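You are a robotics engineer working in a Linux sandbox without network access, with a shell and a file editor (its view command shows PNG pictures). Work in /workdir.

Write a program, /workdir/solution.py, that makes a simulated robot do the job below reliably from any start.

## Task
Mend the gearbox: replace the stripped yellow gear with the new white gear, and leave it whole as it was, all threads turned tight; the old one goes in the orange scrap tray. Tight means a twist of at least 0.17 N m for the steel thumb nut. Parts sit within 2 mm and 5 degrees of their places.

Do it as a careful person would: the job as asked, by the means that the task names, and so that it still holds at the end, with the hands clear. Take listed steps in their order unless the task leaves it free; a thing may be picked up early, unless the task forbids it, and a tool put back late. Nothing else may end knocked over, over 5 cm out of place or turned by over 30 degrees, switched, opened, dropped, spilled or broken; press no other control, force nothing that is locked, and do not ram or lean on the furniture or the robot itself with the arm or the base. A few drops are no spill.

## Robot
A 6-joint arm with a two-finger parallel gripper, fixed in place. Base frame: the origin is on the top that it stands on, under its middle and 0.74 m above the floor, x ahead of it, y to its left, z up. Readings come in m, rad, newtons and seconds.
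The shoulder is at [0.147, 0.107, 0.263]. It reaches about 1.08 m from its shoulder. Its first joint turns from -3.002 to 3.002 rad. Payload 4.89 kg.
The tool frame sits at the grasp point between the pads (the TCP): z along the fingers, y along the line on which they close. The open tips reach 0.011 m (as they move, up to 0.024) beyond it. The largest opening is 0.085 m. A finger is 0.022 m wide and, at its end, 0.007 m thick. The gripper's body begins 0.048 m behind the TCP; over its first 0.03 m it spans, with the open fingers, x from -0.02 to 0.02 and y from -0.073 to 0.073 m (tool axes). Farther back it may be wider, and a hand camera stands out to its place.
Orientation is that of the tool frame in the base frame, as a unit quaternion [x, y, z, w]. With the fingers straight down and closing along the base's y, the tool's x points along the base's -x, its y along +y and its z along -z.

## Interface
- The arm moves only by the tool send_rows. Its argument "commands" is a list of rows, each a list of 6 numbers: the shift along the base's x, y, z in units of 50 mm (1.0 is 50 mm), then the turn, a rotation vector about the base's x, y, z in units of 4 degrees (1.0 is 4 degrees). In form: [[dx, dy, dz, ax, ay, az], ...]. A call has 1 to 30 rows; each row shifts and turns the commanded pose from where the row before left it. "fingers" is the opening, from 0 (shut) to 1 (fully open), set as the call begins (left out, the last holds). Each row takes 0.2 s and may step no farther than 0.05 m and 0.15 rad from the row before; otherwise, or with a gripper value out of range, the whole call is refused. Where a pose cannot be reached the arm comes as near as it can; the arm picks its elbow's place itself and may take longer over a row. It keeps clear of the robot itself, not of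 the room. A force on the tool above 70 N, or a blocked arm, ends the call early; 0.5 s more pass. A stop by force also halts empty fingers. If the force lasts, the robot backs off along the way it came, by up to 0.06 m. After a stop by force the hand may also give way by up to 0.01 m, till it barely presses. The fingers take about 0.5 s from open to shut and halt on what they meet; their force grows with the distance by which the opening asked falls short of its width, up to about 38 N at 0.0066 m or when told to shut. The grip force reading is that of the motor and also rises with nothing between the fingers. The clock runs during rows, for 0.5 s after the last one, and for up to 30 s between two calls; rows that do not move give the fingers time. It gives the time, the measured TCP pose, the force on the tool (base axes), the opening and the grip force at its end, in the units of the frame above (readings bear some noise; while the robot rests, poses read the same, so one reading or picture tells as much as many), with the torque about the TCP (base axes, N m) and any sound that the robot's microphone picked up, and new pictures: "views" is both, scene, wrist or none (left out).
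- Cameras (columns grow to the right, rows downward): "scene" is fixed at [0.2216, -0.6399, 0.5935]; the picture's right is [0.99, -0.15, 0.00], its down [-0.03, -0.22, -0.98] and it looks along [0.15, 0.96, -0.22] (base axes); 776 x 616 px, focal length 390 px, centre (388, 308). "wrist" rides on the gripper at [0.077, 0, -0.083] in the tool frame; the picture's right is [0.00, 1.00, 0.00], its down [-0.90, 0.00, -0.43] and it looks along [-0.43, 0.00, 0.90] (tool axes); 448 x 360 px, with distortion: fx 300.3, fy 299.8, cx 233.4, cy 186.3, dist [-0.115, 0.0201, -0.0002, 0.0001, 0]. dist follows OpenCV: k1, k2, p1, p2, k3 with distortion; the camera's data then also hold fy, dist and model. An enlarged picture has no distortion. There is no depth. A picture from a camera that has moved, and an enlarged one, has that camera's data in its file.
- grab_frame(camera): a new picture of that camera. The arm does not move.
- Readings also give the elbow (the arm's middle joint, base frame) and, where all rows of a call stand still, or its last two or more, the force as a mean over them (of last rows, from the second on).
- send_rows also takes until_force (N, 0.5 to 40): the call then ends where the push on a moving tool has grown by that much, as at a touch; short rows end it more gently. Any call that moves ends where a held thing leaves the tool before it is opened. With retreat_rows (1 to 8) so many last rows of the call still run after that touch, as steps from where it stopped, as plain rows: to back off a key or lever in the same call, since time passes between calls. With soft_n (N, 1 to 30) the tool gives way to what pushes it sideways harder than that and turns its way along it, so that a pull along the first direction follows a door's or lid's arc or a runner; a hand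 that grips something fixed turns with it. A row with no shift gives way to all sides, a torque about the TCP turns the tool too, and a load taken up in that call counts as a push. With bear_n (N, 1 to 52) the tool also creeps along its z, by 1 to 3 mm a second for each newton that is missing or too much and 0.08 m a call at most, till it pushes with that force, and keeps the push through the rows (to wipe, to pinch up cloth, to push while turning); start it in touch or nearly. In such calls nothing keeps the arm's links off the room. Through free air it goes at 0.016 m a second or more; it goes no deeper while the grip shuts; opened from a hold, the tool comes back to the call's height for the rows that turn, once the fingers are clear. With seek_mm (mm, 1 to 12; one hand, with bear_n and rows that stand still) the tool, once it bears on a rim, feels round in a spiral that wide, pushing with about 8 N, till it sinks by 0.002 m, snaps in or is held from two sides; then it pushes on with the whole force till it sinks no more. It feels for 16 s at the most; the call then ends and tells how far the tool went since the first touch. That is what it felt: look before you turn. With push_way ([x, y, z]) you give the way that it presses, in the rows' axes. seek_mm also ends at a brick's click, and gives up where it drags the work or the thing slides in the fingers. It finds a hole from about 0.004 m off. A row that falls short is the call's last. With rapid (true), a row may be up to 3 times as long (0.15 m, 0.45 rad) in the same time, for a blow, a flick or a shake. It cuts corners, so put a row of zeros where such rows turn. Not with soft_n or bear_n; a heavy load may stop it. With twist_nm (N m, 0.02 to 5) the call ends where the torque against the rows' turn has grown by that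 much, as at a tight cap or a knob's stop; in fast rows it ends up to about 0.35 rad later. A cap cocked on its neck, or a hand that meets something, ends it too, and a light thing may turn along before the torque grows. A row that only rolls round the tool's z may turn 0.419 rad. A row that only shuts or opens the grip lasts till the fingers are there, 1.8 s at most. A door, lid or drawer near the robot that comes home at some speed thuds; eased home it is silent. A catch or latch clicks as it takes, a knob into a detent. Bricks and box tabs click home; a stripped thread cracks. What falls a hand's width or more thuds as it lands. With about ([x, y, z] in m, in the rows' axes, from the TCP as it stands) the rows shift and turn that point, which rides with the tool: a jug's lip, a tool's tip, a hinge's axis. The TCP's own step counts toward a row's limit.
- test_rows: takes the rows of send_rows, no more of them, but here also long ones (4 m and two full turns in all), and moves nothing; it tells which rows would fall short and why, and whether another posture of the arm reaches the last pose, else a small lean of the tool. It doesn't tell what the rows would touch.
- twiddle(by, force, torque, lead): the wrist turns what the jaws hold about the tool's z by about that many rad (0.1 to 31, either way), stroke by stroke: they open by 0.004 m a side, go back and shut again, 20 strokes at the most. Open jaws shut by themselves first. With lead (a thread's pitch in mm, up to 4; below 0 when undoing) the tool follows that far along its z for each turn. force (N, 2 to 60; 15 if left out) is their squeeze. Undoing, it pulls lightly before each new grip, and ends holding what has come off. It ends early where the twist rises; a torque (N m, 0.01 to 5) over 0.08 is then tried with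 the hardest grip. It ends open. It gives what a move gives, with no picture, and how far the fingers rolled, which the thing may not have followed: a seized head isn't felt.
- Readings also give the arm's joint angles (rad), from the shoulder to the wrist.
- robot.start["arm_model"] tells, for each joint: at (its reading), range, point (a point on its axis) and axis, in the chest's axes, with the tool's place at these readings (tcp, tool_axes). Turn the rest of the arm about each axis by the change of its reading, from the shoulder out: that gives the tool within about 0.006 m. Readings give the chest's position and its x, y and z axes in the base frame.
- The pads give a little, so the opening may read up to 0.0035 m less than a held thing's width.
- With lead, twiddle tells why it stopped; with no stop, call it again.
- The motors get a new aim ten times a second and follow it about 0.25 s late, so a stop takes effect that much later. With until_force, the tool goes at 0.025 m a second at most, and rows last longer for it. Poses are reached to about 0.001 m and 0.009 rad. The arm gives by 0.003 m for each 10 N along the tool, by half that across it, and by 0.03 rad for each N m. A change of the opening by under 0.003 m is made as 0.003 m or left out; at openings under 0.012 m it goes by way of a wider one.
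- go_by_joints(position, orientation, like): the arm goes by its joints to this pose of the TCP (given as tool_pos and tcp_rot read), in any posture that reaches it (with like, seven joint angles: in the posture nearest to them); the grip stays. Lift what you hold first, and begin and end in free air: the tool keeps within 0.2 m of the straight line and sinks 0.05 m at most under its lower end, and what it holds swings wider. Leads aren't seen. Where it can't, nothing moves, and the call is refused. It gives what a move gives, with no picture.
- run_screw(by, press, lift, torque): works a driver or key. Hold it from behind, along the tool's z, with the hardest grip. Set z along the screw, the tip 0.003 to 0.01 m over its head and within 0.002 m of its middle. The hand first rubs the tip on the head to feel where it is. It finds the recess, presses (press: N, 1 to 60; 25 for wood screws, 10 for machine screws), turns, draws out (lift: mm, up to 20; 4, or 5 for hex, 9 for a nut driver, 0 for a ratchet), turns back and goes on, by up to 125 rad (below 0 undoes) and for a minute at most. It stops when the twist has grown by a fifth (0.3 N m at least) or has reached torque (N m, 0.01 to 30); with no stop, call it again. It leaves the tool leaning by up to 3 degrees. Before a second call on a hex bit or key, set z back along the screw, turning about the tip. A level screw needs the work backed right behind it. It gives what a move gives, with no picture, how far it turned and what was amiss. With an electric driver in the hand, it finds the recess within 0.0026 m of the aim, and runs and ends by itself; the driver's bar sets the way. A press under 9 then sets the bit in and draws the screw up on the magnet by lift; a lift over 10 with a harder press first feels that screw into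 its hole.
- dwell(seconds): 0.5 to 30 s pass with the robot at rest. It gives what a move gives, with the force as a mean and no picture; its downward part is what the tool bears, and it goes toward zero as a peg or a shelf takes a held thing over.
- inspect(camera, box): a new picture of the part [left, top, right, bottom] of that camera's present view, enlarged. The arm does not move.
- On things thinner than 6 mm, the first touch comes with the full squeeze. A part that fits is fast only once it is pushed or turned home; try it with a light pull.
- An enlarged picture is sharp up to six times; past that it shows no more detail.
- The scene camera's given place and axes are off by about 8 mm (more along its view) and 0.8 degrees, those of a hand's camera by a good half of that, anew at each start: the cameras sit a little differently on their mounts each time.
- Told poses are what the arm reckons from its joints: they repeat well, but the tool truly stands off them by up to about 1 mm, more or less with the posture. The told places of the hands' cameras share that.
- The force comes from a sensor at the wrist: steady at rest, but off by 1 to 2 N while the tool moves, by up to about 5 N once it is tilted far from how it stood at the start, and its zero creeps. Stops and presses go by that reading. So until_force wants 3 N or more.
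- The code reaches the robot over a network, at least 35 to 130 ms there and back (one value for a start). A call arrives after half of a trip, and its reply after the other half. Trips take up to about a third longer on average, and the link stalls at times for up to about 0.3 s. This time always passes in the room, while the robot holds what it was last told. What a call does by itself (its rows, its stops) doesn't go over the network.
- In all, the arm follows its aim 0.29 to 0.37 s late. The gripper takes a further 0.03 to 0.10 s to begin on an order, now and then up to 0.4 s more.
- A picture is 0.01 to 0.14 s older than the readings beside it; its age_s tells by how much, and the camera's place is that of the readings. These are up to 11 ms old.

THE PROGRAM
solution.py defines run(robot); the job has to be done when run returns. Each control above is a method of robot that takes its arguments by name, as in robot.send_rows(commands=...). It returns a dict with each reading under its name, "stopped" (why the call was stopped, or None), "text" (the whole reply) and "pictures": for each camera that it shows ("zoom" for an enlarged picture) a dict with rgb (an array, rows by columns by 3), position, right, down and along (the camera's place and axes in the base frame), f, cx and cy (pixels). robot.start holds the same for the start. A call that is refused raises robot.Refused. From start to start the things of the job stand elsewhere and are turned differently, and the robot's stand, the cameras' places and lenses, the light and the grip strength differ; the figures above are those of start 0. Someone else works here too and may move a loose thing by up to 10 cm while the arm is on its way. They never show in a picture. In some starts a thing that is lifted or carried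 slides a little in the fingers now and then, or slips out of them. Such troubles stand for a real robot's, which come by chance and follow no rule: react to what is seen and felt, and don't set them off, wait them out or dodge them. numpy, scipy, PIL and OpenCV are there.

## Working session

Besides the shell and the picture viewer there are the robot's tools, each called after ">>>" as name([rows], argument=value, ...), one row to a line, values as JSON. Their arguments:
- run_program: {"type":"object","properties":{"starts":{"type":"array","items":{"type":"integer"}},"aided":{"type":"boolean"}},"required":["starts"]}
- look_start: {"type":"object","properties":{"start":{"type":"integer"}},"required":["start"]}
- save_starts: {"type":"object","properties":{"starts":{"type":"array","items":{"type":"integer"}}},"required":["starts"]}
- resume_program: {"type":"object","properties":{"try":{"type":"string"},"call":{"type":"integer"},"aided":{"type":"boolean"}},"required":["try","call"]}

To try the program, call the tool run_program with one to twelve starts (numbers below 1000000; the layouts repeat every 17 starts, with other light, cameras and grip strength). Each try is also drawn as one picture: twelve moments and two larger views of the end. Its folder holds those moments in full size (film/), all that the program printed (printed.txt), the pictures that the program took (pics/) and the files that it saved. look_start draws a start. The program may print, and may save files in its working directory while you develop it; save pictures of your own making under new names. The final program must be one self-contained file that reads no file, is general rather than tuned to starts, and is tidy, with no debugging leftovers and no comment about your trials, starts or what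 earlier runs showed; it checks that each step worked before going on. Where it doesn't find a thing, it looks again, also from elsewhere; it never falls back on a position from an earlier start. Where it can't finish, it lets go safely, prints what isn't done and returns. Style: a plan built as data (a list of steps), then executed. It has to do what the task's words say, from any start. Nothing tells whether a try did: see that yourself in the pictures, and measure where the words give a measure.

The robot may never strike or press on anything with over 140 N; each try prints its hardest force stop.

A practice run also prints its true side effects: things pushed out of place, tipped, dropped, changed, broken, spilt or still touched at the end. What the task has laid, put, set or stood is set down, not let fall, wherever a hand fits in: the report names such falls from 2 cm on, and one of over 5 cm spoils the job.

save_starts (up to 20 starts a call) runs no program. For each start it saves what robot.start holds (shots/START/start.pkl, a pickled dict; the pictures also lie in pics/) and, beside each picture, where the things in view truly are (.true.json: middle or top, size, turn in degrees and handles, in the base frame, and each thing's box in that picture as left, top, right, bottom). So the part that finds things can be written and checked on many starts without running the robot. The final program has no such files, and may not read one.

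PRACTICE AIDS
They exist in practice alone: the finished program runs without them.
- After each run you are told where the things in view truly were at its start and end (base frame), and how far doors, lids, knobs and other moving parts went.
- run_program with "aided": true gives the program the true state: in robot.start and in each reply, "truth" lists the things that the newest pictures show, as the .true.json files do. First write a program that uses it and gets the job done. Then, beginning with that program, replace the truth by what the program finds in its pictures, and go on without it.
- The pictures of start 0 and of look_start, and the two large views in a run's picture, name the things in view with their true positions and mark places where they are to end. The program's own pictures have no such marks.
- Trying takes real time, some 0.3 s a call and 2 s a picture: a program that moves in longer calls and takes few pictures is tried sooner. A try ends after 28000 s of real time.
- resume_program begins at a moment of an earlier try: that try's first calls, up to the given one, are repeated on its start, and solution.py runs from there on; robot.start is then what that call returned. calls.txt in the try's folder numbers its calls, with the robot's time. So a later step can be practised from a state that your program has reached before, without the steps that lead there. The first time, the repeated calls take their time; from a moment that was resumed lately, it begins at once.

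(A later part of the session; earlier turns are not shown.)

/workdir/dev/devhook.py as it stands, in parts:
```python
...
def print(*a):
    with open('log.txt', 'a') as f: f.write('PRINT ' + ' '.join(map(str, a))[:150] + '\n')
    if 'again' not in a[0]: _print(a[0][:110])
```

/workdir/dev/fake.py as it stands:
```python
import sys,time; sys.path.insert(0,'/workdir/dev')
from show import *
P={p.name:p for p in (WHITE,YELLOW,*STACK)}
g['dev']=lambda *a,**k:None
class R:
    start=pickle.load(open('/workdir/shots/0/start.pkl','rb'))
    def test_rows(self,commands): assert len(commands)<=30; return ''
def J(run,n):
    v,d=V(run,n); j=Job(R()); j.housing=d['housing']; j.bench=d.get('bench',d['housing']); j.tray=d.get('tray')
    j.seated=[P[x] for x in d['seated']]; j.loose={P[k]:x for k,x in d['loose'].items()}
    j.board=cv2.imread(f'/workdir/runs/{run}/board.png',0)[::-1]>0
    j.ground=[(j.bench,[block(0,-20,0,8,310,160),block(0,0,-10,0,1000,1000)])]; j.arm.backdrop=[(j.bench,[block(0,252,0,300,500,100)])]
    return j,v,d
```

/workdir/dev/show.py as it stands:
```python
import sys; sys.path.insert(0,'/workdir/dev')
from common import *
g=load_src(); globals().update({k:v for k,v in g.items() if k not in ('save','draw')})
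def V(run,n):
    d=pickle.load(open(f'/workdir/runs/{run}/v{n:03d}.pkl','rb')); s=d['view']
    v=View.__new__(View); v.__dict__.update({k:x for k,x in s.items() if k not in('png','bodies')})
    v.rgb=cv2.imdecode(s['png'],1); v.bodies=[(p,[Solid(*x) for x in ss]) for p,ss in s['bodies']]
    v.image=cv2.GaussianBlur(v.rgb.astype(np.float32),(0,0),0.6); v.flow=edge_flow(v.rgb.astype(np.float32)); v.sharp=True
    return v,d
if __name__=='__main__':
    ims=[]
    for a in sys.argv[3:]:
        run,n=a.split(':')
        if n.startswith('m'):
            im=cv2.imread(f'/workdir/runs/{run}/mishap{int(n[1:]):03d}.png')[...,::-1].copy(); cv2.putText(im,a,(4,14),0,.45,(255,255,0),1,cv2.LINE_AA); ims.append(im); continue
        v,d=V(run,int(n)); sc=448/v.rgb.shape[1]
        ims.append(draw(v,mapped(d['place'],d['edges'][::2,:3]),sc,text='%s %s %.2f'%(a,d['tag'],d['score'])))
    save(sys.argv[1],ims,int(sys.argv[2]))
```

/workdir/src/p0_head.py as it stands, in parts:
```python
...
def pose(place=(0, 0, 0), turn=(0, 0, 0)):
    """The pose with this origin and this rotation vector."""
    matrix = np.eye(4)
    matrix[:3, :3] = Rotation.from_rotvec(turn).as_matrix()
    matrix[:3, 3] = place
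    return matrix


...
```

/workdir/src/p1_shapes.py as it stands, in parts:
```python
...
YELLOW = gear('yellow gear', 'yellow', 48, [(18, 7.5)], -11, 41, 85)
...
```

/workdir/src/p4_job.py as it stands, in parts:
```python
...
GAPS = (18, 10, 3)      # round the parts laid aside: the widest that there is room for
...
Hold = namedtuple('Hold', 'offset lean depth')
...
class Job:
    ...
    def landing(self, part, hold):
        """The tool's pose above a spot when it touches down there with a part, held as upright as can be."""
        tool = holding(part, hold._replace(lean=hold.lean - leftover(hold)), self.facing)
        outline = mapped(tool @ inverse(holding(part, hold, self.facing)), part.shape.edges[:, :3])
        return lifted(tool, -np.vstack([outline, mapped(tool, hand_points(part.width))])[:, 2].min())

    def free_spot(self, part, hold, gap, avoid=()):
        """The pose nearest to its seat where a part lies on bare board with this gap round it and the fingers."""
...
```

```bash
cd /workdir && ls runs/019_start134 | head -20; ls runs/019_start134 | wc -l; grep -n "drop yellow" -A12 runs/019_start134/log.txt | cut -c1-260 | tail -5; tail -32 runs/019_start134/log.txt | cut -c1-240; grep -c test_rows runs/019_start134/calls.txt; tail -5 runs/019_start134/calls.txt | cut -c1-300
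```

```text
board.pkl
board.png
calls.txt
film
film.png
log.txt
mishap011.png
mishap026.png
mishap027.png
mishap033.png
mishap048.png
mishap056.png
mishap061.png
mishap069.png
mishap075.png
mishap101.png
mishap120.png
mishap141.png
mishap157.png
mishap160.png
208
297-1912.6 spots yellow gear #165 s=0.00 at [562.7 -7.8 8.0] yaw 0.0 tilt 0.0
298-1912.6 examine yellow gear #166 s=0.37 at [563.1 -6.6 8.0] yaw -2.0 tilt 0.0
299-1912.6 examine yellow gear #167 s=0.16 at [592.1 30.5 8.0] yaw -1.3 tilt 0.0
300-1916.5 spots yellow gear #168 s=0.00 at [588.3 31.8 8.0] yaw 0.0 tilt 0.0
301-1916.5 examine yellow gear #169 s=0.00 at [587.9 31.1 8.0] yaw 3.2 tilt 0.0
2040.4 examine white gear #183 s=0.00 at [523.9 25.0 8.0] yaw -0.0 tilt 0.0
2040.4 examine white gear #184 s=0.00 at [593.8 30.7 8.0] yaw 3.2 tilt 0.0
2044.4 spots white gear #185 s=0.00 at [715.5 115.8 8.0] yaw 0.0 tilt 0.0
2044.4 examine white gear #186 s=0.06 at [703.8 123.0 8.0] yaw -1.2 tilt 0.0
2044.4 examine white gear #187 s=0.00 at [589.5 31.4 8.0] yaw 0.1 tilt 0.0
2049.6 spots white gear #188 s=0.00 at [527.5 27.1 8.0] yaw 0.0 tilt 0.0
2049.6 examine white gear #189 s=0.22 at [527.4 27.4 8.0] yaw 2.0 tilt 0.0
2049.6 examine white gear #190 s=-0.08 at [516.1 108.5 8.0] yaw 5.3 tilt 0.0
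2064.9 study white gear #191 s=0.98 at [523.7 23.9 12.7] yaw 179.7 tilt 12.2 guess [529 33 16] truth [([0.524, 0.026, 0.022], 37.0, 12)]
2096.5 examine white gear #192 s=1.00 at [524.1 24.0 12.7] yaw 179.7 tilt 12.2
2096.5 grip [0. 0. 2.] opening 61 room 5.5 tcp [523.8 51.0 137.9] yaw -89.7 lean [0.38 12.33] F [0.3 1.1 0.1] M [-0.08 0.04 -0.01] w 53.8 ff 0  
PRINT the fingers met something on their way down; trying again
2105.2 mishap tcp [525.1 30.0 37.9] yaw -89.8 lean [-0.19 11.92] F [-0.6 2.3 2.6] M [-0.16 0.01 0.03] w 61.4 ff 0 stopped in row 9: the force on the tool changed by as much as was aske 
        truth new white gear [0.524, 0.026, 0.022] 37.0 12 | black gear [0.594, 0.031, 0.021] -127.0 11 | stripped yellow gear [0.564, -0.005, 0.018] 24.0 166
2114.5 examine white gear #194 s=1.00 at [523.8 24.0 12.7] yaw 179.7 tilt 12.2
2114.5 grip [ 0.   -0.42  0.  ] opening 61 room 1.9 tcp [487.9 12.9 136.8] yaw 47.9 lean [-16.37 -4.98] F [0.8 0.5 0.2] M [-0.04 0.10 -0.01] w 61.4 ff 0  
PRINT the fingers met something on their way down; trying again
2123.2 mishap tcp [517.0 22.1 38.9] yaw 48.3 lean [-16.35 -5.03] F [-0.4 1.2 1.7] M [-0.16 0.00 -0.03] w 61.4 ff 0 stopped in row 9: the force on the tool changed by as much as was aske 
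        truth new white gear [0.524, 0.026, 0.022] 37.0 12 | black gear [0.594, 0.031, 0.021] -127.0 11 | stripped yellow gear [0.564, -0.006, 0.018] 25.0 173
2132.0 examine white gear #196 s=0.99 at [523.7 23.8 12.7] yaw 179.9 tilt 12.2
2132.0 grip [0.   0.42 0.  ] opening 61 room 1.8 tcp [560.6 12.9 136.7] yaw -47.8 lean [16.63 -5.20] F [-0.4 0.0 0.3] M [0.06 -0.06 0.00] w 61.4 ff 0  
2142.3 gripped white gear tcp [530.0 22.3 36.4] yaw -47.9 lean [16.82 -5.03] F [-0.7 0.0 3.4] M [0.17 -0.04 0.03] w 46.7 ff 44  
PRINT the white gear has to be laid straight first; trying again
2146.4 mishap tcp [529.2 22.7 166.4] yaw -47.9 lean [16.91 -4.82] F [-0.3 -0.5 -0.2] M [0.13 -0.04 -0.03] w 46.7 ff 45  
        truth new white gear [0.523, 0.026, 0.152] 37.0 13 | black gear [0.594, 0.031, 0.021] -127.0 11 | stripped yellow gear [0.565, -0.006, 0.017] 25.0 180
2159.7 touch 0.8 white gear tcp [743.6 -35.9 32.2] yaw 0.1 lean [23.21 0.02] F [-1.4 0.0 1.4] M [0.07 -0.21 0.03] w 46.7 ff 45 stopped in row 13: the force on the tool changed by as much as was ask 
2166.7 examine white gear #198 s=0.99 at [734.5 -35.5 8.0] yaw -0.4 tilt 0.0
2166.7 grip [0. 0. 2.] opening 61 room 8.0 tcp [734.5 -35.0 136.9] yaw 0.1 lean [0.00 -0.23] F [0.3 0.9 0.8] M [-0.08 0.07 -0.01] w 57.6 ff 0  
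2177.0 gripped white gear tcp [734.5 -35.9 30.3] yaw 0.1 lean [0.11 -0.11] F [-0.2 0.9 0.7] M [-0.09 0.00 0.01] w 46.7 ff 44  
2191.0 touch 0.0 white gear tcp [804.4 34.8 30.7] yaw -0.3 lean [-0.11 0.23] F [0.4 1.0 0.6] M [-0.07 0.07 -0.01] w 46.7 ff 45 stopped in row 14: the force on the tool changed by as much as was ask 
2195.1 examine white gear #199 s=0.99 at [804.3 35.5 8.0] yaw -1.0 tilt 0.0
RESULT white gear ok 189 s [('new white gear', [0.805, 0.036, 0.017], 82.0, 0)]
519
1299 2195.1 s send_rows
1300 2195.1 s inspect
1301 2195.4 s grab_frame
1302 2197.9 s send_rows
1303 2199.7 s send_rows
```

```bash
cd /workdir && grep -n "step drop yellow" -A40 runs/019_start134/log.txt | grep -v "examine\|spots" | cut -c1-300 | tail -22;  grep -n "step drop red" -A30 runs/019_start146/log.txt | grep -v "examine\|spots" | cut -c1-300 | head -22; awk '{print $2,$4}' runs/019_start134/calls.txt | uniq -c | awk '$1>5 && $3=="test_rows"'
```

```text
290-PRINT the yellow gear slipped out of the fingers; trying again
291-1899.9 mishap tcp [648.4 69.6 137.0] yaw 0.2 lean [0.00 -0.11] F [-0.2 0.6 0.0] M [-0.04 -0.01 0.00] w 0.0 ff 36  
292-        truth black gear [0.591, 0.031, 0.021] -127.0 11 | stripped yellow gear [0.563, -0.006, 0.017] 26.0 180
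306-1937.5 study yellow gear #174 s=0.74 at [562.6 -6.1 25.8] yaw 176.1 tilt 179.8 guess [590 33 16] truth [([0.563, -0.006, 0.017], 26.0, 180)]
307-1937.5 grip [0.   2.51 6.  ] opening 61 room 8.0 tcp [668.9 -46.5 186.5] yaw 134.7 lean [11.89 -12.08] F [-1.1 -0.6 0.1] M [0.12 -0.16 -0.06] w 53.8 ff 0  
308-1977.1 gripped yellow gear tcp [554.8 -8.9 33.7] yaw 22.1 lean [-31.35 -12.29] F [0.3 1.1 0.6] M [-0.15 0.05 -0.07] w 47.4 ff 45  
309-PRINT the yellow gear has to be laid straight first; trying again
310-1981.3 mishap tcp [554.7 -9.1 166.6] yaw 22.1 lean [-31.31 -12.43] F [0.6 1.4 0.0] M [-0.15 0.09 -0.10] w 47.4 ff 45  
311-        truth black gear [0.593, 0.031, 0.021] -130.0 11 | stripped yellow gear [0.563, -0.005, 0.15] 26.0 178
312-1981.3 gave upTraceback (most recent call last):
313-  File "solution.py", line 1510, in run
314-    job.carry_out(_carry if part is WHITE else Job.remove, part); res = 'ok'
315-    ~~~~~~~~~~~~~^^^^^^^^^^^^^^^^^^^^^^^^^^^^^^^^^^^^^^^^^^^^^^^
316-  File "solution.py", line 1399, in carry_out
317-    self.recover(part)
318-    ~~~~~~~~~~~~^^^^^^
319-  File "solution.py", line 1376, in recover
320-    self.lay_aside(arm.held)
321-    ~~~~~~~~~~~~~~^^^^^^^^^^
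322-  File "solution.py", line 1183, in lay_aside
323-    raise Stuck(f'there is no room on the board for the {part.name}')
324-<run_path>.Stuck: there is no room on the board for the yellow gear
18:  50.0 step drop red disc
19-  82.5 housing #9 s=0.86 at [96.4 -495.9 0.6] yaw -90.0 tilt 0.0
21-  84.3 grip [0.  0.  2.5] opening 48 room inf tcp [96.9 -514.8 137.5] yaw -90.3 lean [-0.08 -0.08] F [-0.9 0.6 -0.4] M [-0.08 -0.09 0.02] w 85.1 ff 0  
22-  92.9 gripped red disc tcp [96.1 -514.9 112.6] yaw -89.8 lean [0.24 -0.08] F [-3.1 1.0 -0.2] M [0.04 0.03 0.00] w 34.0 ff 46  
23-INJECT drop red disc at [ 49. -19.]
24-PRINT the red disc slipped out of the fingers; trying again
25- 101.3 mishap tcp [54.9 -581.0 137.6] yaw -89.8 lean [-0.00 0.00] F [-0.5 0.1 -0.1] M [-0.03 -0.06 0.01] w 0.0 ff 37  
26-        truth red output disc [0.018, -0.528, 0.013] -97.0 180
31- 127.6 grip [0.   0.21 0.  ] opening 48 room 8.0 tcp [43.8 -535.2 137.0] yaw -15.0 lean [11.68 -2.92] F [-0.9 -0.5 0.2] M [0.05 -0.12 0.01] w 39.9 ff 0  
32- 141.9 gripped red disc tcp [23.4 -530.6 34.3] yaw -15.0 lean [11.54 -3.13] F [-0.8 -0.5 0.1] M [0.06 -0.11 0.02] w 33.7 ff 46  
33-PRINT the red disc has to be laid straight first; trying again
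34- 146.0 mishap tcp [23.2 -530.4 166.6] yaw -15.0 lean [11.54 -3.13] F [-0.5 -0.8 -0.5] M [0.12 -0.08 0.00] w 33.7 ff 46  
35-        truth red output disc [0.018, -0.529, 0.145] -97.0 180
36- 146.0 gave upTraceback (most recent call last):
37-  File "solution.py", line 1510, in run
38-    job.carry_out(_carry if part is WHITE else Job.remove, part); res = 'ok'
39-    ~~~~~~~~~~~~~^^^^^^^^^^^^^^^^^^^^^^^^^^^^^^^^^^^^^^^^^^^^^^^
40-  File "solution.py", line 1399, in carry_out
41-    self.recover(part)
42-    ~~~~~~~~~~~~^^^^^^
43-  File "solution.py", line 1376, in recover
44-    self.lay_aside(arm.held)
```

```bash
cd /workdir && grep -n " 1981\.[0-9] s" runs/019_start134/calls.txt | head -3;  grep -c " 1981\.[0-9] s" runs/019_start134/calls.txt; grep  " 146\.0 s" runs/019_start146/calls.txt | awk '{print $4}' | uniq -c; cat > /tmp/a.py <<'E'
import sys; sys.path.insert(0,'/workdir/dev')
from fake import *
j,v,d=J('019_start134',174)
j.arm.aim=pose([554.7,-9.1,166.6])@d['tool']@pose(-d['tool'][:3,3]) if 0 else d['tool']
print(j.loose.keys(), j.seated)
for gap in GAPS:
    t=time.time(); s=j.free_spot(YELLOW,Hold(0,2.51,6),gap); print(gap,None if s is None else s[:3,3],time.time()-t)
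print(j.landing(YELLOW,Hold(0,2.51,6)))
E
python /tmp/a.py 2>&1 | cut -c1-300
```

```text
1184:1184 1981.3 s send_rows
1185:1185 1981.3 s grab_frame
2
      1 send_rows
dict_keys([Part(name='white gear', shape=Shape(edges=array([[24.97,  1.23,  0.  ,  0.05],
       [24.6 ,  4.48,  0.  ,  0.18],
       [23.8 ,  7.65,  0.  ,  0.31],
       ...,
       [ 2.94, -1.5 , 18.  ,  5.81],
       [ 3.14, -1.02, 18.  ,  5.97],
       [ 3.26, -0.52, 18.  ,  6.13]], shape=(560, 4)), solids=[Solid(middle=array([0., 0., 4.]), half=array([23.5, 23.5,  4. ]), round=True), Solid(middle=array([0., 0., 9.]), half=array([7.5, 7.5, 9. ]), round=True)], period=0.1308996938995747), rough=Shape(edges=array([[24.  ,  0.  ,  0.  ,  0.  ]
       [23.97,  1.14,  0.  ,  0.05],
       [23.89,  2.28,  0.  ,  0.1 ],
       ...,
       [ 2.94, -1.5 , 18.  ,  5.81],
       [ 3.14, -1.02, 18.  ,  5.97],
       [ 3.26, -0.52, 18.  ,  6.13]], shape=(344, 4)), solids=[Solid(middle=array([0., 0., 4.]), half=array([23.5, 23.5,  4. ]), round=True), Solid(middle=array([0., 0., 9.]), half=array([7.5, 7.5, 9. ]), round=True)], period=0), tint='grey', width=47, rim=8, waist=4, seat=array([[  1.,   0.,   0., 
       [  0.,   1.,   0.,   0.],
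       [  0.,   0.,   1.,  41.],
       [  0.,   0.,   0.,   1.]]), entry=85, sure=0.5, threaded=False), Part(name='second thumb nut', shape=Shape(edges=array([[12.31,  1.04,  4.  ,  0.08],
       [11.77,  3.75,  4.  ,  0.31],
       [10.64,  6.27,  4.  ,  0.53],
       ...,
       [ 4.88, -4.59,  0.  ,  5.53],
       [ 5.87, -3.23,  0.  ,  5.78],
       [ 6.49, -1.67,  0.  ,  6.03]], shape=(268, 4)), solids=[Solid(middle=array([0., 0., 9.]), half=array([12., 12.,  5.]), round=True), Solid(middle=array([0., 0., 7.]), half=array([6.7, 6.7, 7. ]), round=True)], period=0.2243994752564138), rough=Shape(edges=array([[ 12.  ,   0.  ,   4.  ,   0.  
       [ 11.95,   1.05,   4.  ,   0.09],
       [ 11.82,   2.08,   4.  ,   0.17],
       [ 11.59,   3.11,   4.  ,   0.26],
       [ 11.28,   4.1 ,   4.  ,   0.35],
       [ 10.88,   5.07,   4.  ,   0.44],
       [ 10.39,   6.  ,   4.  ,   0.52],
       [  9.83,   6.88,   4.  ,   0.61],
       [  9.19,   7.71,   4.  ,   0.7 ],
       [  8.49,   8.49,   4.  ,   0.79],
       [  7.71,   9.19,   4.  ,   0.87],
       [  6.88,   9.83,   4.  ,   0.96],
       [  6.  ,  10.39,   4.  ,   1.05],
       [  5.07,  10.88,   4.  ,   1.13],
       [  4.1 ,  11.28,   4.  ,   1.22],
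       [  3.11,  11.59,   4.  ,   1.31],
       [  2.08,  11.82,   4.  ,   1.4 ],
       [  1.05,  11.95,   4.  ,   1.48],
       [  0.  ,  12.  ,   4.  ,   1.57],
       [ -1.05,  11.95,   4.  ,   1.66],
       [ -2.08,  11.82,   4.  ,   1.75],
       [ -3.11,  11.59,   4.  ,   1.83],
       [ -4.1 ,  11.28,   4.  ,   1.92],
       [ -5.07,  10.88,   4.  ,   2.01],
       [ -6.  ,  10.39,   4.  ,   2.09],
       [ -6.88,   9.83,   4.  ,   2.18],
       [ -7.71,   9.19,   4.  ,   2.27],
       [ -8.49,   8.49,   4.  ,   2.36],
       [ -9.19,   7.71,   4.  ,   2.44],
       [ -9.83,   6.88,   4.  ,   2.53],
       [-10.39,   6.  ,   4.  ,   2.62],
       [-10.88,   5.07,   4.  ,   2.71],
       [-11.28,   4.1 ,   4.  ,   2.79],
       [-11.59,   3.11,   4.  ,   2.88],
       [-11.82,   2.08,   4.  ,   2.97],
       [-11.95,   1.05,   4.  ,   3.05],
       [-12.  ,   0.  ,   4.  ,   3.14],
       [-11.95,  -1.05,   4.  ,   3.23],
       [-11.82,  -2.08,   4.  ,   3.32],
       [-11.59,  -3.11,   4.  ,   3.4 ],
       [-11.28,  -4.1 ,   4.  ,   3.49],
       [-10.88,  -5.07,   4.  ,   3.58],
       [-10.39,  -6.  ,   4.  ,   3.67],
       [ -9.83,  -6.88,   4.  ,   3.75],
       [ -9.19,  -7.71,   4.  ,   3.84],
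       [ -8.49,  -8.49,   4.  ,   3.93],
       [ -7.71,  -9.19,   4.  ,   4.01],
       [ -6.88,  -9.83,   4.  ,   4.1 ],
       [ -6.  , -10.39,   4.  ,   4.19],
       [ -5.07, -10.88,   4.  ,   4.28],
       [ -4.1 , -11.28,   4.  ,   4.36],
       [ -3.11, -11.59,   4.  ,   4.45],
       [ -2.08, -11.82,   4.  ,   4.54],
       [ -1.05, -11.95,   4.  ,   4.63],
       [ -0.  , -12.  ,   4.  ,   4.71],
       [  1.05, -11.95,   4.  ,   4.8 ],
       [  2.08, -11.82,   4.  ,   4.89],
       [  3.11, -11.59,   4.  ,   4.97],
       [  4.1 , -11.28,   4.  ,   5.06],
       [  5.07, -10.88,   4.  ,   5.15],
       [  6.  , -10.39,   4.  ,   5.24],
       [  6.88,  -9.83,   4.  ,   5.32],
       [  7.71,  -9.19,   4.  ,   5.41],
       [  8.49,  -8.49,   4.  ,   5.5 ],
       [  9.19,  -7.71,   4.  ,   5.59],
       [  9.83,  -6.88,   4.  ,   5.67],
       [ 10.39,  -6.  ,   4.  ,   5.76],
       [ 10.88,  -5.07,   4.  ,   5.85],
       [ 11.28,  -4.1 ,   4.  ,   5.93],
       [ 11.59,  -3.11,   4.  ,   6.02],
       [ 11.82,  -2.08,   4.  ,   6.11],
       [ 11.95,  -1.05,   4.  ,   6.2 ],
       [ 12.  ,   0.  ,  14.  ,   0.  ],
       [ 11.95,   1.05,  14.  ,   0.09],
       [ 11.82,   2.08,  14.  ,   0.17],
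       [ 11.59,   3.11,  14.  ,   0.26],
       [ 11.28,   4.1 ,  14.  ,   0.35],
       [ 10.88,   5.07,  14.  ,   0.44],
       [ 10.39,   6.  ,  14.  ,   0.52],
       [  9.83,   6.88,  14.  ,   0.61],
       [  9.19,   7.71,  14.  ,   0.7 ],
       [  8.49,   8.49,  14.  ,   0.79],
       [  7.71,   9.19,  14.  ,   0.87],
       [  6.88,   9.83,  14.  ,   0.96],
       [  6.  ,  10.39,  14.  ,   1.05],
       [  5.07,  10.88,  14.  ,   1.13],
       [  4.1 ,  11.28,  14.  ,   1.22],
       [  3.11,  11.59,  14.  ,   1.31],
       [  2.08,  11.82,  14.  ,   1.4 ],
       [  1.05,  11.95,  14.  ,   1.48],
       [  0.  ,  12.  ,  14.  ,   1.57],
       [ -1.05,  11.95,  14.  ,   1.66],
       [ -2.08,  11.82,  14.  ,   1.75],
       [ -3.11,  11.59,  14.  ,   1.83],
       [ -4.1 ,  11.28,  14.  ,   1.92],
       [ -5.07,  10.88,  14.  ,   2.01],
       [ -6.  ,  10.39,  14.  ,   2.09],
       [ -6.88,   9.83,  14.  ,   2.18],
       [ -7.71,   9.19,  14.  ,   2.27],
       [ -8.49,   8.49,  14.  ,   2.36],
       [ -9.19,   7.71,  14.  ,   2.44],
       [ -9.83,   6.88,  14.  ,   2.53],
       [-10.39,   6.  ,  14.  ,   2.62],
       [-10.88,   5.07,  14.  ,   2.71],
       [-11.28,   4.1 ,  14.  ,   2.79],
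       [-11.59,   3.11,  14.  ,   2.88],
       [-11.82,   2.08,  14.  ,   2.97],
       [-11.95,   1.05,  14.  ,   3.05],
       [-12.  ,   0.  ,  14.  ,   3.14],
       [-11.95,  -1.05,  14.  ,   3.23],
       [-11.82,  -2.08,  14.  ,   3.32],
       [-11.59,  -3.11,  14.  ,   3.4 ],
       [-11.28,  -4.1 ,  14.  ,   3.49],
       [-10.88,  -5.07,  14.  ,   3.58],
       [-10.39,  -6.  ,  14.  ,   3.67],
       [ -9.83,  -6.88,  14.  ,   3.75],
       [ -9.19,  -7.71,  14.  ,   3.84],
       [ -8.49,  -8.49,  14.  ,   3.93],
       [ -7.71,  -9.19,  14.  ,   4.01],
       [ -6.88,  -9.83,  14.  ,   4.1 ],
       [ -6.  , -10.39,  14.  ,   4.19],
       [ -5.07, -10.88,  14.  ,   4.28],
       [ -4.1 , -11.28,  14.  ,   4.36],
       [ -3.11, -11.59,  14.  ,   4.45],
       [ -2.08, -11.82,  14.  ,   4.54],
       [ -1.05, -11.95,  14.  ,   4.63],
       [ -0.  , -12.  ,  14.  ,   4.71],
       [  1.05, -11.95,  14.  ,   4.8 ],
       [  2.08, -11.82,  14.  ,   4.89],
       [  3.11, -11.59,  14.  ,   4.97],
       [  4.1 , -11.28,  14.  ,   5.06],
       [  5.07, -10.88,  14.  ,   5.15],
       [  6.  , -10.39,  14.  ,   5.24],
       [  6.88,  -9.83,  14.  ,   5.32],
       [  7.71,  -9.19,  14.  ,   5.41],
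       [  8.49,  -8.49,  14.  ,   5.5 ],
       [  9.19,  -7.71,  14.  ,   5.59],
       [  9.83,  -6.88,  14.  ,   5.67],
       [ 10.39,  -6.  ,  14.  ,   5.76],
       [ 10.88,  -5.07,  14.  ,   5.85],
       [ 11.28,  -4.1 ,  14.  ,   5.93],
       [ 11.59,  -3.11,  14.  ,   6.02],
       [ 11.82,  -2.08,  14.  ,   6.11],
       [ 11.95,  -1.05,  14.  ,   6.2 ],
       [  3.35,   0.  ,  14.  ,   0.  ],
       [  3.32,   0.42,  14.  ,   0.13],
       [  3.24,   0.83,  14.  ,   0.25],
       [  3.11,   1.23,  14.  ,   0.38],
       [  2.94,   1.61,  14.  ,   0.5 ],
       [  2.71,   1.97,  14.  ,   0.63],
       [  2.44,   2.29,  14.  ,   0.75],
       [  2.14,   2.58,  14.  ,   0.88],
       [  1.8 ,   2.83,  14.  ,   1.01],
       [  1.43,   3.03,  14.  ,   1.13],
       [  1.04,   3.19,  14.  ,   1.26],
       [  0.63,   3.29,  14.  ,   1.38],
       [  0.21,   3.34,  14.  ,   1.51],
       [ -0.21,   3.34,  14.  ,   1.63],
       [ -0.63,   3.29,  14.  ,   1.76],
       [ -1.04,   3.19,  14.  ,   1.88],
       [ -1.43,   3.03,  14.  ,   2.01],
       [ -1.8 ,   2.83,  14.  ,   2.14],
       [ -2.14,   2.58,  14.  ,   2.26],
       [ -2.44,   2.29,  14.  ,   2.39],
       [ -2.71,   1.97,  14.  ,   2.51],
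       [ -2.94,   1.61,  14.  ,   2.64],
       [ -3.11,   1.23,  14.  ,   2.76],
       [ -3.24,   0.83,  14.  ,   2.89],
       [ -3.32,   0.42,  14.  ,   3.02],
       [ -3.35,  -0.  ,  14.  ,   3.14],
       [ -3.32,  -0.42,  14.  ,   3.27],
       [ -3.24,  -0.83,  14.  ,   3.39],
       [ -3.11,  -1.23,  14.  ,   3.52],
       [ -2.94,  -1.61,  14.  ,   3.64],
       [ -2.71,  -1.97,  14.  ,   3.77],
       [ -2.44,  -2.29,  14.  ,   3.9 ],
       [ -2.14,  -2.58,  14.  ,   4.02],
       [ -1.8 ,  -2.83,  14.  ,   4.15],
       [ -1.43,  -3.03,  14.  ,   4.27],
       [ -1.04,  -3.19,  14.  ,   4.4 ],
       [ -0.63,  -3.29,  14.  ,   4.52],
       [ -0.21,  -3.34,  14.  ,   4.65],
       [  0.21,  -3.34,  14.  ,   4.78],
       [  0.63,  -3.29,  14.  ,   4.9 ],
       [  1.04,  -3.19,  14.  ,   5.03],
       [  1.43,  -3.03,  14.  ,   5.15],
       [  1.8 ,  -2.83,  14.  ,   5.28],
       [  2.14,  -2.58,  14.  ,   5.4 ],
       [  2.44,  -2.29,  14.  ,   5.53],
       [  2.71,  -1.97,  14.  ,   5.65],
       [  2.94,  -1.61,  14.  ,   5.78],
       [  3.11,  -1.23,  14.  ,   5.91],
       [  3.24,  -0.83,  14.  ,   6.03],
       [  3.32,  -0.42,  14.  ,   6.16],
       [  3.6 ,   0.  ,   0.  ,   0.  ],
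       [  3.49,   0.9 ,   0.  ,   0.25],
       [  3.15,   1.73,   0.  ,   0.5 ],
       [  2.62,   2.46,   0.  ,   0.75],
       [  1.93,   3.04,   0.  ,   1.01],
       [  1.11,   3.42,   0.  ,   1.26],
       [  0.23,   3.59,   0.  ,   1.51],
       [ -0.67,   3.54,   0.  ,   1.76],
       [ -1.53,   3.26,   0.  ,   2.01],
       [ -2.29,   2.77,   0.  ,   2.26],
       [ -2.91,   2.12,   0.  ,   2.51],
       [ -3.35,   1.33,   0.  ,   2.76],
       [ -3.57,   0.45,   0.  ,   3.02],
       [ -3.57,  -0.45,   0.  ,   3.27],
       [ -3.35,  -1.33,   0.  ,   3.52],
       [ -2.91,  -2.12,   0.  ,   3.77],
       [ -2.29,  -2.77,   0.  ,   4.02],
       [ -1.53,  -3.26,   0.  ,   4.27],
       [ -0.67,  -3.54,   0.  ,   4.52],
       [  0.23,  -3.59,   0.  ,   4.78],
       [  1.11,  -3.42,   0.  ,   5.03],
       [  1.93,  -3.04,   0.  ,   5.28],
       [  2.62,  -2.46,   0.  ,   5.53],
       [  3.15,  -1.73,   0.  ,   5.78],
       [  3.49,  -0.9 ,   0.  ,   6.03],
       [  6.7 ,   0.  ,   0.  ,   0.  ],
       [  6.49,   1.67,   0.  ,   0.25],
       [  5.87,   3.23,   0.  ,   0.5 ],
       [  4.88,   4.59,   0.  ,   0.75],
       [  3.59,   5.66,   0.  ,   1.01],
       [  2.07,   6.37,   0.  ,   1.26],
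       [  0.42,   6.69,   0.  ,   1.51],
       [ -1.26,   6.58,   0.  ,   1.76],
       [ -2.85,   6.06,   0.  ,   2.01],
       [ -4.27,   5.16,   0.  ,   2.26],
       [ -5.42,   3.94,   0.  ,   2.51],
       [ -6.23,   2.47,   0.  ,   2.76],
       [ -6.65,   0.84,   0.  ,   3.02],
       [ -6.65,  -0.84,   0.  ,   3.27],
       [ -6.23,  -2.47,   0.  ,   3.52],
       [ -5.42,  -3.94,   0.  ,   3.77],
       [ -4.27,  -5.16,   0.  ,   4.02],
       [ -2.85,  -6.06,   0.  ,   4.27],
       [ -1.26,  -6.58,   0.  ,   4.52],
       [  0.42,  -6.69,   0.  ,   4.78],
       [  2.07,  -6.37,   0.  ,   5.03],
       [  3.59,  -5.66,   0.  ,   5.28],
       [  4.88,  -4.59,   0.  ,   5.53],
       [  5.87,  -3.23,   0.  ,   5.78],
       [  6.49,  -1.67,   0.  ,   6.03]]), solids=[Solid(middle=array([0., 0., 9.]), half=array([12., 12.,  5.]), round=True), Solid(middle=array([0., 0., 7.]), half=array([6.7, 6.7, 7. ]), round=True)], period=0), tint='grey', width=23.6, rim=14, waist=9, seat=array([[ 1.,  0.,  0., 60.],
       [ 0.,  1.,  0.,  0.],
       [ 0.,  0.,  1., 86.],
       [ 0.,  0.,  0.,  1.]]), entry=97, sure=0.68, threaded=True), Part(name='first thumb nut', shape=Shape(edges=array([[12.31,  1.04,  4.  ,  0.08],
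       [11.77,  3.75,  4.  ,  0.31],
       [10.64,  6.27,  4.  ,  0.53],
       ...,
       [ 4.88, -4.59,  0.  ,  5.53],
       [ 5.87, -3.23,  0.  ,  5.78],
       [ 6.49, -1.67,  0.  ,  6.03]], shape=(268, 4)), solids=[Solid(middle=array([0., 0., 9.]), half=array([12., 12.,  5.]), round=True), Solid(middle=array([0., 0., 7.]), half=array([6.7, 6.7, 7. ]), round=True)], period=0.2243994752564138), rough=Shape(edges=array([[ 12.  ,   0.  ,   4.  ,   0.  
       [ 11.95,   1.05,   4.  ,   0.09],
       [ 11.82,   2.08,   4.  ,   0.17],
       [ 11.59,   3.11,   4.  ,   0.26],
       [ 11.28,   4.1 ,   4.  ,   0.35],
       [ 10.88,   5.07,   4.  ,   0.44],
       [ 10.39,   6.  ,   4.  ,   0.52],
       [  9.83,   6.88,   4.  ,   0.61],
       [  9.19,   7.71,   4.  ,   0.7 ],
       [  8.49,   8.49,   4.  ,   0.79],
       [  7.71,   9.19,   4.  ,   0.87],
       [  6.88,   9.83,   4.  ,   0.96],
       [  6.  ,  10.39,   4.  ,   1.05],
       [  5.07,  10.88,   4.  ,   1.13],
       [  4.1 ,  11.28,   4.  ,   1.22],
       [  3.11,  11.59,   4.  ,   1.31],
       [  2.08,  11.82,   4.  ,   1.4 ],
       [  1.05,  11.95,   4.  ,   1.48],
       [  0.  ,  12.  ,   4.  ,   1.57],
       [ -1.05,  11.95,   4.  ,   1.66],
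       [ -2.08,  11.82,   4.  ,   1.75],
       [ -3.11,  11.59,   4.  ,   1.83],
       [ -4.1 ,  11.28,   4.  ,   1.92],
       [ -5.07,  10.88,   4.  ,   2.01],
       [ -6.  ,  10.39,   4.  ,   2.09],
       [ -6.88,   9.83,   4.  ,   2.18],
       [ -7.71,   9.19,   4.  ,   2.27],
       [ -8.49,   8.49,   4.  ,   2.36],
       [ -9.19,   7.71,   4.  ,   2.44],
       [ -9.83,   6.88,   4.  ,   2.53],
       [-10.39,   6.  ,   4.  ,   2.62],
       [-10.88,   5.07,   4.  ,   2.71],
       [-11.28,   4.1 ,   4.  ,   2.79],
       [-11.59,   3.11,   4.  ,   2.88],
       [-11.82,   2.08,   4.  ,   2.97],
       [-11.95,   1.05,   4.  ,   3.05],
       [-12.  ,   0.  ,   4.  ,   3.14],
       [-11.95,  -1.05,   4.  ,   3.23],
       [-11.82,  -2.08,   4.  ,   3.32],
       [-11.59,  -3.11,   4.  ,   3.4 ],
       [-11.28,  -4.1 ,   4.  ,   3.49],
       [-10.88,  -5.07,   4.  ,   3.58],
       [-10.39,  -6.  ,   4.  ,   3.67],
       [ -9.83,  -6.88,   4.  ,   3.75],
       [ -9.19,  -7.71,   4.  ,   3.84],
       [ -8.49,  -8.49,   4.  ,   3.93],
       [ -7.71,  -9.19,   4.  ,   4.01],
       [ -6.88,  -9.83,   4.  ,   4.1 ],
       [ -6.  , -10.39,   4.  ,   4.19],
       [ -5.07, -10.88,   4.  ,   4.28],
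       [ -4.1 , -11.28,   4.  ,   4.36],
       [ -3.11, -11.59,   4.  ,   4.45],
       [ -2.08, -11.82,   4.  ,   4.54],
       [ -1.05, -11.95,   4.  ,   4.63],
       [ -0.  , -12.  ,   4.  ,   4.71],
       [  1.05, -11.95,   4.  ,   4.8 ],
       [  2.08, -11.82,   4.  ,   4.89],
       [  3.11, -11.59,   4.  ,   4.97],
       [  4.1 , -11.28,   4.  ,   5.06],
       [  5.07, -10.88,   4.  ,   5.15],
       [  6.  , -10.39,   4.  ,   5.24],
       [  6.88,  -9.83,   4.  ,   5.32],
       [  7.71,  -9.19,   4.  ,   5.41],
       [  8.49,  -8.49,   4.  ,   5.5 ],
       [  9.19,  -7.71,   4.  ,   5.59],
       [  9.83,  -6.88,   4.  ,   5.67],
       [ 10.39,  -6.  ,   4.  ,   5.76],
       [ 10.88,  -5.07,   4.  ,   5.85],
       [ 11.28,  -4.1 ,   4.  ,   5.93],
       [ 11.59,  -3.11,   4.  ,   6.02],
       [ 11.82,  -2.08,   4.  ,   6.11],
       [ 11.95,  -1.05,   4.  ,   6.2 ],
       [ 12.  ,   0.  ,  14.  ,   0.  ],
       [ 11.95,   1.05,  14.  ,   0.09],
       [ 11.82,   2.08,  14.  ,   0.17],
       [ 11.59,   3.11,  14.  ,   0.26],
       [ 11.28,   4.1 ,  14.  ,   0.35],
       [ 10.88,   5.07,  14.  ,   0.44],
       [ 10.39,   6.  ,  14.  ,   0.52],
       [  9.83,   6.88,  14.  ,   0.61],
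       [  9.19,   7.71,  14.  ,   0.7 ],
       [  8.49,   8.49,  14.  ,   0.79],
       [  7.71,   9.19,  14.  ,   0.87],
       [  6.88,   9.83,  14.  ,   0.96],
       [  6.  ,  10.39,  14.  ,   1.05],
       [  5.07,  10.88,  14.  ,   1.13],
       [  4.1 ,  11.28,  14.  ,   1.22],
       [  3.11,  11.59,  14.  ,   1.31],
       [  2.08,  11.82,  14.  ,   1.4 ],
       [  1.05,  11.95,  14.  ,   1.48],
       [  0.  ,  12.  ,  14.  ,   1.57],
       [ -1.05,  11.95,  14.  ,   1.66],
       [ -2.08,  11.82,  14.  ,   1.75],
       [ -3.11,  11.59,  14.  ,   1.83],
       [ -4.1 ,  11.28,  14.  ,   1.92],
       [ -5.07,  10.88,  14.  ,   2.01],
       [ -6.  ,  10.39,  14.  ,   2.09],
       [ -6.88,   9.83,  14.  ,   2.18],
       [ -7.71,   9.19,  14.  ,   2.27],
       [ -8.49,   8.49,  14.  ,   2.36],
       [ -9.19,   7.71,  14.  ,   2.44],
       [ -9.83,   6.88,  14.  ,   2.53],
       [-10.39,   6.  ,  14.  ,   2.62],
       [-10.88,   5.07,  14.  ,   2.71],
       [-11.28,   4.1 ,  14.  ,   2.79],
       [-11.59,   3.11,  14.  ,   2.88],
       [-11.82,   2.08,  14.  ,   2.97],
       [-11.95,   1.05,  14.  ,   3.05],
       [-12.  ,   0.  ,  14.  ,   3.14],
       [-11.95,  -1.05,  14.  ,   3.23],
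       [-11.82,  -2.08,  14.  ,   3.32],
       [-11.59,  -3.11,  14.  ,   3.4 ],
       [-11.28,  -4.1 ,  14.  ,   3.49],
       [-10.88,  -5.07,  14.  ,   3.58],
       [-10.39,  -6.  ,  14.  ,   3.67],
       [ -9.83,  -6.88,  14.  ,   3.75],
       [ -9.19,  -7.71,  14.  ,   3.84],
       [ -8.49,  -8.49,  14.  ,   3.93],
       [ -7.71,  -9.19,  14.  ,   4.01],
       [ -6.88,  -9.83,  14.  ,   4.1 ],
       [ -6.  , -10.39,  14.  ,   4.19],
       [ -5.07, -10.88,  14.  ,   4.28],
       [ -4.1 , -11.28,  14.  ,   4.36],
       [ -3.11, -11.59,  14.  ,   4.45],
       [ -2.08, -11.82,  14.  ,   4.54],
       [ -1.05, -11.95,  14.  ,   4.63],
       [ -0.  , -12.  ,  14.  ,   4.71],
       [  1.05, -11.95,  14.  ,   4.8 ],
       [  2.08, -11.82,  14.  ,   4.89],
       [  3.11, -11.59,  14.  ,   4.97],
       [  4.1 , -11.28,  14.  ,   5.06],
       [  5.07, -10.88,  14.  ,   5.15],
       [  6.  , -10.39,  14.  ,   5.24],
       [  6.88,  -9.83,  14.  ,   5.32],
       [  7.71,  -9.19,  14.  ,   5.41],
       [  8.49,  -8.49,  14.  ,   5.5 ],
       [  9.19,  -7.71,  14.  ,   5.59],
       [  9.83,  -6.88,  14.  ,   5.67],
       [ 10.39,  -6.  ,  14.  ,   5.76],
       [ 10.88,  -5.07,  14.  ,   5.85],
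       [ 11.28,  -4.1 ,  14.  ,   5.93],
       [ 11.59,  -3.11,  14.  ,   6.02],
       [ 11.82,  -2.08,  14.  ,   6.11],
       [ 11.95,  -1.05,  14.  ,   6.2 ],
       [  3.35,   0.  ,  14.  ,   0.  ],
       [  3.32,   0.42,  14.  ,   0.13],
       [  3.24,   0.83,  14.  ,   0.25],
       [  3.11,   1.23,  14.  ,   0.38],
       [  2.94,   1.61,  14.  ,   0.5 ],
       [  2.71,   1.97,  14.  ,   0.63],
       [  2.44,   2.29,  14.  ,   0.75],
       [  2.14,   2.58,  14.  ,   0.88],
       [  1.8 ,   2.83,  14.  ,   1.01],
       [  1.43,   3.03,  14.  ,   1.13],
       [  1.04,   3.19,  14.  ,   1.26],
       [  0.63,   3.29,  14.  ,   1.38],
       [  0.21,   3.34,  14.  ,   1.51],
       [ -0.21,   3.34,  14.  ,   1.63],
       [ -0.63,   3.29,  14.  ,   1.76],
       [ -1.04,   3.19,  14.  ,   1.88],
       [ -1.43,   3.03,  14.  ,   2.01],
       [ -1.8 ,   2.83,  14.  ,   2.14],
       [ -2.14,   2.58,  14.  ,   2.26],
       [ -2.44,   2.29,  14.  ,   2.39],
       [ -2.71,   1.97,  14.  ,   2.51],
       [ -2.94,   1.61,  14.  ,   2.64],
       [ -3.11,   1.23,  14.  ,   2.76],
       [ -3.24,   0.83,  14.  ,   2.89],
       [ -3.32,   0.42,  14.  ,   3.02],
       [ -3.35,  -0.  ,  14.  ,   3.14],
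       [ -3.32,  -0.42,  14.  ,   3.27],
       [ -3.24,  -0.83,  14.  ,   3.39],
       [ -3.11,  -1.23,  14.  ,   3.52],
       [ -2.94,  -1.61,  14.  ,   3.64],
       [ -2.71,  -1.97,  14.  ,   3.77],
       [ -2.44,  -2.29,  14.  ,   3.9 ],
       [ -2.14,  -2.58,  14.  ,   4.02],
       [ -1.8 ,  -2.83,  14.  ,   4.15],
       [ -1.43,  -3.03,  14.  ,   4.27],
       [ -1.04,  -3.19,  14.  ,   4.4 ],
       [ -0.63,  -3.29,  14.  ,   4.52],
       [ -0.21,  -3.34,  14.  ,   4.65],
       [  0.21,  -3.34,  14.  ,   4.78],
       [  0.63,  -3.29,  14.  ,   4.9 ],
       [  1.04,  -3.19,  14.  ,   5.03],
       [  1.43,  -3.03,  14.  ,   5.15],
       [  1.8 ,  -2.83,  14.  ,   5.28],
       [  2.14,  -2.58,  14.  ,   5.4 ],
       [  2.44,  -2.29,  14.  ,   5.53],
       [  2.71,  -1.97,  14.  ,   5.65],
       [  2.94,  -1.61,  14.  ,   5.78],
       [  3.11,  -1.23,  14.  ,   5.91],
       [  3.24,  -0.83,  14.  ,   6.03],
       [  3.32,  -0.42,  14.  ,   6.16],
       [  3.6 ,   0.  ,   0.  ,   0.  ],
       [  3.49,   0.9 ,   0.  ,   0.25],
       [  3.15,   1.73,   0.  ,   0.5 ],
       [  2.62,   2.46,   0.  ,   0.75],
       [  1.93,   3.04,   0.  ,   1.01],
       [  1.11,   3.42,   0.  ,   1.26],
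       [  0.23,   3.59,   0.  ,   1.51],
       [ -0.67,   3.54,   0.  ,   1.76],
       [ -1.53,   3.26,   0.  ,   2.01],
       [ -2.29,   2.77,   0.  ,   2.26],
       [ -2.91,   2.12,   0.  ,   2.51],
       [ -3.35,   1.33,   0.  ,   2.76],
       [ -3.57,   0.45,   0.  ,   3.02],
       [ -3.57,  -0.45,   0.  ,   3.27],
       [ -3.35,  -1.33,   0.  ,   3.52],
       [ -2.91,  -2.12,   0.  ,   3.77],
       [ -2.29,  -2.77,   0.  ,   4.02],
       [ -1.53,  -3.26,   0.  ,   4.27],
       [ -0.67,  -3.54,   0.  ,   4.52],
       [  0.23,  -3.59,   0.  ,   4.78],
       [  1.11,  -3.42,   0.  ,   5.03],
       [  1.93,  -3.04,   0.  ,   5.28],
       [  2.62,  -2.46,   0.  ,   5.53],
       [  3.15,  -1.73,   0.  ,   5.78],
       [  3.49,  -0.9 ,   0.  ,   6.03],
       [  6.7 ,   0.  ,   0.  ,   0.  ],
       [  6.49,   1.67,   0.  ,   0.25],
       [  5.87,   3.23,   0.  ,   0.5 ],
       [  4.88,   4.59,   0.  ,   0.75],
       [  3.59,   5.66,   0.  ,   1.01],
       [  2.07,   6.37,   0.  ,   1.26],
       [  0.42,   6.69,   0.  ,   1.51],
       [ -1.26,   6.58,   0.  ,   1.76],
       [ -2.85,   6.06,   0.  ,   2.01],
       [ -4.27,   5.16,   0.  ,   2.26],
       [ -5.42,   3.94,   0.  ,   2.51],
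       [ -6.23,   2.47,   0.  ,   2.76],
       [ -6.65,   0.84,   0.  ,   3.02],
       [ -6.65,  -0.84,   0.  ,   3.27],
       [ -6.23,  -2.47,   0.  ,   3.52],
       [ -5.42,  -3.94,   0.  ,   3.77],
       [ -4.27,  -5.16,   0.  ,   4.02],
       [ -2.85,  -6.06,   0.  ,   4.27],
       [ -1.26,  -6.58,   0.  ,   4.52],
       [  0.42,  -6.69,   0.  ,   4.78],
       [  2.07,  -6.37,   0.  ,   5.03],
       [  3.59,  -5.66,   0.  ,   5.28],
       [  4.88,  -4.59,   0.  ,   5.53],
       [  5.87,  -3.23,   0.  ,   5.78],
       [  6.49,  -1.67,   0.  ,   6.03]]), solids=[Solid(middle=array([0., 0., 9.]), half=array([12., 12.,  5.]), round=True), Solid(middle=array([0., 0., 7.]), half=array([6.7, 6.7, 7. ]), round=True)], period=0), tint='grey', width=23.6, rim=14, waist=9, seat=array([[  1.,   0.,   0., -60.],
       [  0.,   1.,   0.,   0.],
       [  0.,   0.,   1.,  86.],
       [  0.,   0.,   0.,   1.]]), entry=97, sure=0.68, threaded=True), Part(name='blue cover', shape=Shape(edges=array([[-73.  , -15.  ,   0.  ,   1.57],
       [-71.  , -15.  ,   0.  ,   1.57],
       [-69.  , -15.  ,   0.  ,   1.57],
       ...,
       [ 62.75,  -2.09,   8.  ,   5.63],
       [ 63.13,  -1.45,   8.  ,   5.85],
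       [ 63.37,  -0.74,   8.  ,   6.07]], shape=(626, 4)), solids=[Solid(middle=array([0., 0., 4.]), half=array([74., 15.,  4.]), round=False)], period=6.283185307179586), rough=Shape(edges=array([[-73.  , -15.  ,   0.  ,   1.57],
       [-71.  , -15.  ,   0.  ,   1.57],
       [-69.  , -15.  ,   0.  ,   1.57],
       ...,
       [ 62.75,  -2.09,   8.  ,   5.63],
       [ 63.13,  -1.45,   8.  ,   5.85],
       [ 63.37,  -0.74,   8.  ,   6.07]], shape=(626, 4)), solids=[Solid(middle=array([0., 0., 4.]), half=array([74., 15.,  4.]), round=False)], period=6.283185307179586), tint='blue', width=30, rim=8, waist=4, seat=array([[ 1.,  0.,  0.,  0.],
       [ 0.,  1.,  0.,  0.],
       [ 0.,  0.,  1., 78.],
       [ 0.,  0.,  0.,  1.]]), entry=97, sure=0.65, threaded=False), Part(name='steel gear', shape=Shape(edges=array([[20.96,  1.24,  0.  ,  0.06],
       [20.51,  4.5 ,  0.  ,  0.22],
       [19.56,  7.65,  0.  ,  0.37],
       ...,
       [ 2.83, -2.15, 27.  ,  5.63],
       [ 3.22, -1.49, 27.  ,  5.85],
       [ 3.47, -0.76, 27.  ,  6.07]], shape=(515, 4)), solids=[Solid(middle=array([0., 0., 4.]), half=array([19.5, 19.5,  4. ]), round=True), Solid(middle=array([0.  , 0.  , 9.25]), half=array([7.  , 7.  , 9.25]), round=True), Solid(middle=array([ 0. ,  0. , 13.5]), half=array([ 4.5,  4.5, 13.5]), r
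       [19.97,  1.12,  0.  ,  0.06],
       [19.87,  2.24,  0.  ,  0.11],
       ...,
       [ 2.83, -2.15, 27.  ,  5.63],
       [ 3.22, -1.49, 27.  ,  5.85],
       [ 3.47, -0.76, 27.  ,  6.07]], shape=(339, 4)), solids=[Solid(middle=array([0., 0., 4.]), half=array([19.5, 19.5,  4. ]), round=True), Solid(middle=array([0.  , 0.  , 9.25]), half=array([7.  , 7.  , 9.25]), round=True), Solid(middle=array([ 0. ,  0. , 13.5]), half=array([ 4.5,  4.5, 13.5]), r
       [ 0.,  1.,  0.,  0.],
       [ 0.,  0.,  1., 68.],
       [ 0.,  0.,  0.,  1.]]), entry=90, sure=0.5, threaded=False), Part(name='aluminium gear', shape=Shape(edges=array([[22.97,  1.23,  0.  ,  0.05],
       [22.56,  4.49,  0.  ,  0.2 ],
       [21.69,  7.65,  0.  ,  0.34],
       ...,
       [ 2.94, -1.5 , 18.  ,  5.81],
       [ 3.14, -1.02, 18.  ,  5.97],
       [ 3.26, -0.52, 18.  ,  6.13]], shape=(520, 4)), solids=[Solid(middle=array([0., 0., 4.]), half=array([21.5, 21.5,  4. ]), round=True), Solid(middle=array([0., 0., 9.]), half=array([10.5, 10.5,  9. ]), round=True)], period=0.14279966607226333), rough=Shape(edges=array([[22.  ,  0.  ,  0.  ,  0
       [21.97,  1.13,  0.  ,  0.05],
       [21.88,  2.26,  0.  ,  0.1 ],
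       ...,
       [ 2.94, -1.5 , 18.  ,  5.81],
       [ 3.14, -1.02, 18.  ,  5.97],
       [ 3.26, -0.52, 18.  ,  6.13]], shape=(324, 4)), solids=[Solid(middle=array([0., 0., 4.]), half=array([21.5, 21.5,  4. ]), round=True), Solid(middle=array([0., 0., 9.]), half=array([10.5, 10.5,  9. ]), round=True)], period=0), tint='grey', width=43, rim=8, waist=4, seat=array([[  1.,   0.,   0
       [  0.,   1.,   0.,   0.],
       [  0.,   0.,   1.,  59.],
       [  0.,   0.,   0.,   1.]]), entry=85, sure=0.5, threaded=False), Part(name='yellow gear', shape=Shape(edges=array([[24.97,  1.23,  0.  ,  0.05],
       [24.6 ,  4.48,  0.  ,  0.18],
       [23.8 ,  7.65,  0.  ,  0.31],
       ...,
       [ 2.94, -1.5 , 18.  ,  5.81],
       [ 3.14, -1.02, 18.  ,  5.97],
       [ 3.26, -0.52, 18.  ,  6.13]], shape=(560, 4)), solids=[Solid(middle=array([0., 0., 4.]), half=array([23.5, 23.5,  4. ]), round=True), Solid(middle=array([0., 0., 9.]), half=array([7.5, 7.5, 9. ]), round=True)], period=0.1308996938995747), rough=Shape(edges=array([[24.  ,  0.  ,  0.  ,  0.  ]
       [23.97,  1.14,  0.  ,  0.05],
       [23.89,  2.28,  0.  ,  0.1 ],
       ...,
       [ 2.94, -1.5 , 18.  ,  5.81],
       [ 3.14, -1.02, 18.  ,  5.97],
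       [ 3.26, -0.52, 18.  ,  6.13]], shape=(344, 4)), solids=[Solid(middle=array([0., 0., 4.]), half=array([23.5, 23.5,  4. ]), round=True), Solid(middle=array([0., 0., 9.]), half=array([7.5, 7.5, 9. ]), round=True)], period=0), tint='yellow', width=47, rim=8, waist=4, seat=array([[  1.,   0.,   0.
       [  0.,   1.,   0.,   0.],
       [  0.,   0.,   1.,  41.],
       [  0.,   0.,   0.,   1.]]), entry=85, sure=0.5, threaded=False)]) []
18 [774.7  105.02   7.99] 0.7449862957000732
10 [754.7  105.02   7.99] 0.42826366424560547
3 [354.69 -24.95   7.99] 0.4053492546081543
[[-0.54  0.   -0.84 12.36]
 [ 0.    1.    0.    0.  ]
 [ 0.84  0.   -0.54 33.1 ]
 [ 0.    0.    0.    1.  ]]
```

```bash
cd /workdir && sed -n '1183,1300p' runs/019_start134/calls.txt | awk '{print $4}' | uniq -c | head; sed -n '1184,1190p' runs/019_start134/calls.txt;  grep -A30 " 146\.0 s" runs/019_start146/calls.txt | awk '{print $4}' | uniq -c; sed -n 1,5p runs/019_start146/calls.txt; grep -n " 146\.0 s" runs/019_start146/calls.txt
```

```text
      2 send_rows
      1 grab_frame
      8 test_rows
      5 send_rows
      1 test_rows
      1 send_rows
      1 inspect
      1 test_rows
      9 send_rows
      1 grab_frame
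1184 1981.3 s send_rows
1185 1981.3 s grab_frame
1186 1982.7 s test_rows
1187 1982.8 s test_rows
1188 1982.8 s test_rows
1189 1983.0 s test_rows
1190 1984.3 s test_rows
      1 send_rows
      1 grab_frame
      6 send_rows
      1 grab_frame
      1 send_rows
      1 inspect
      2 send_rows
      1 grab_frame
      4 send_rows
      1 twiddle
      2 send_rows
      1 grab_frame
      4 send_rows
      1 twiddle
      2 send_rows
      1 grab_frame
      1 send_rows
1 1.6 s send_rows
2 4.6 s go_by_joints
3 4.7 s grab_frame
4 11.4 s send_rows
5 14.1 s send_rows
226:226 146.0 s send_rows
```

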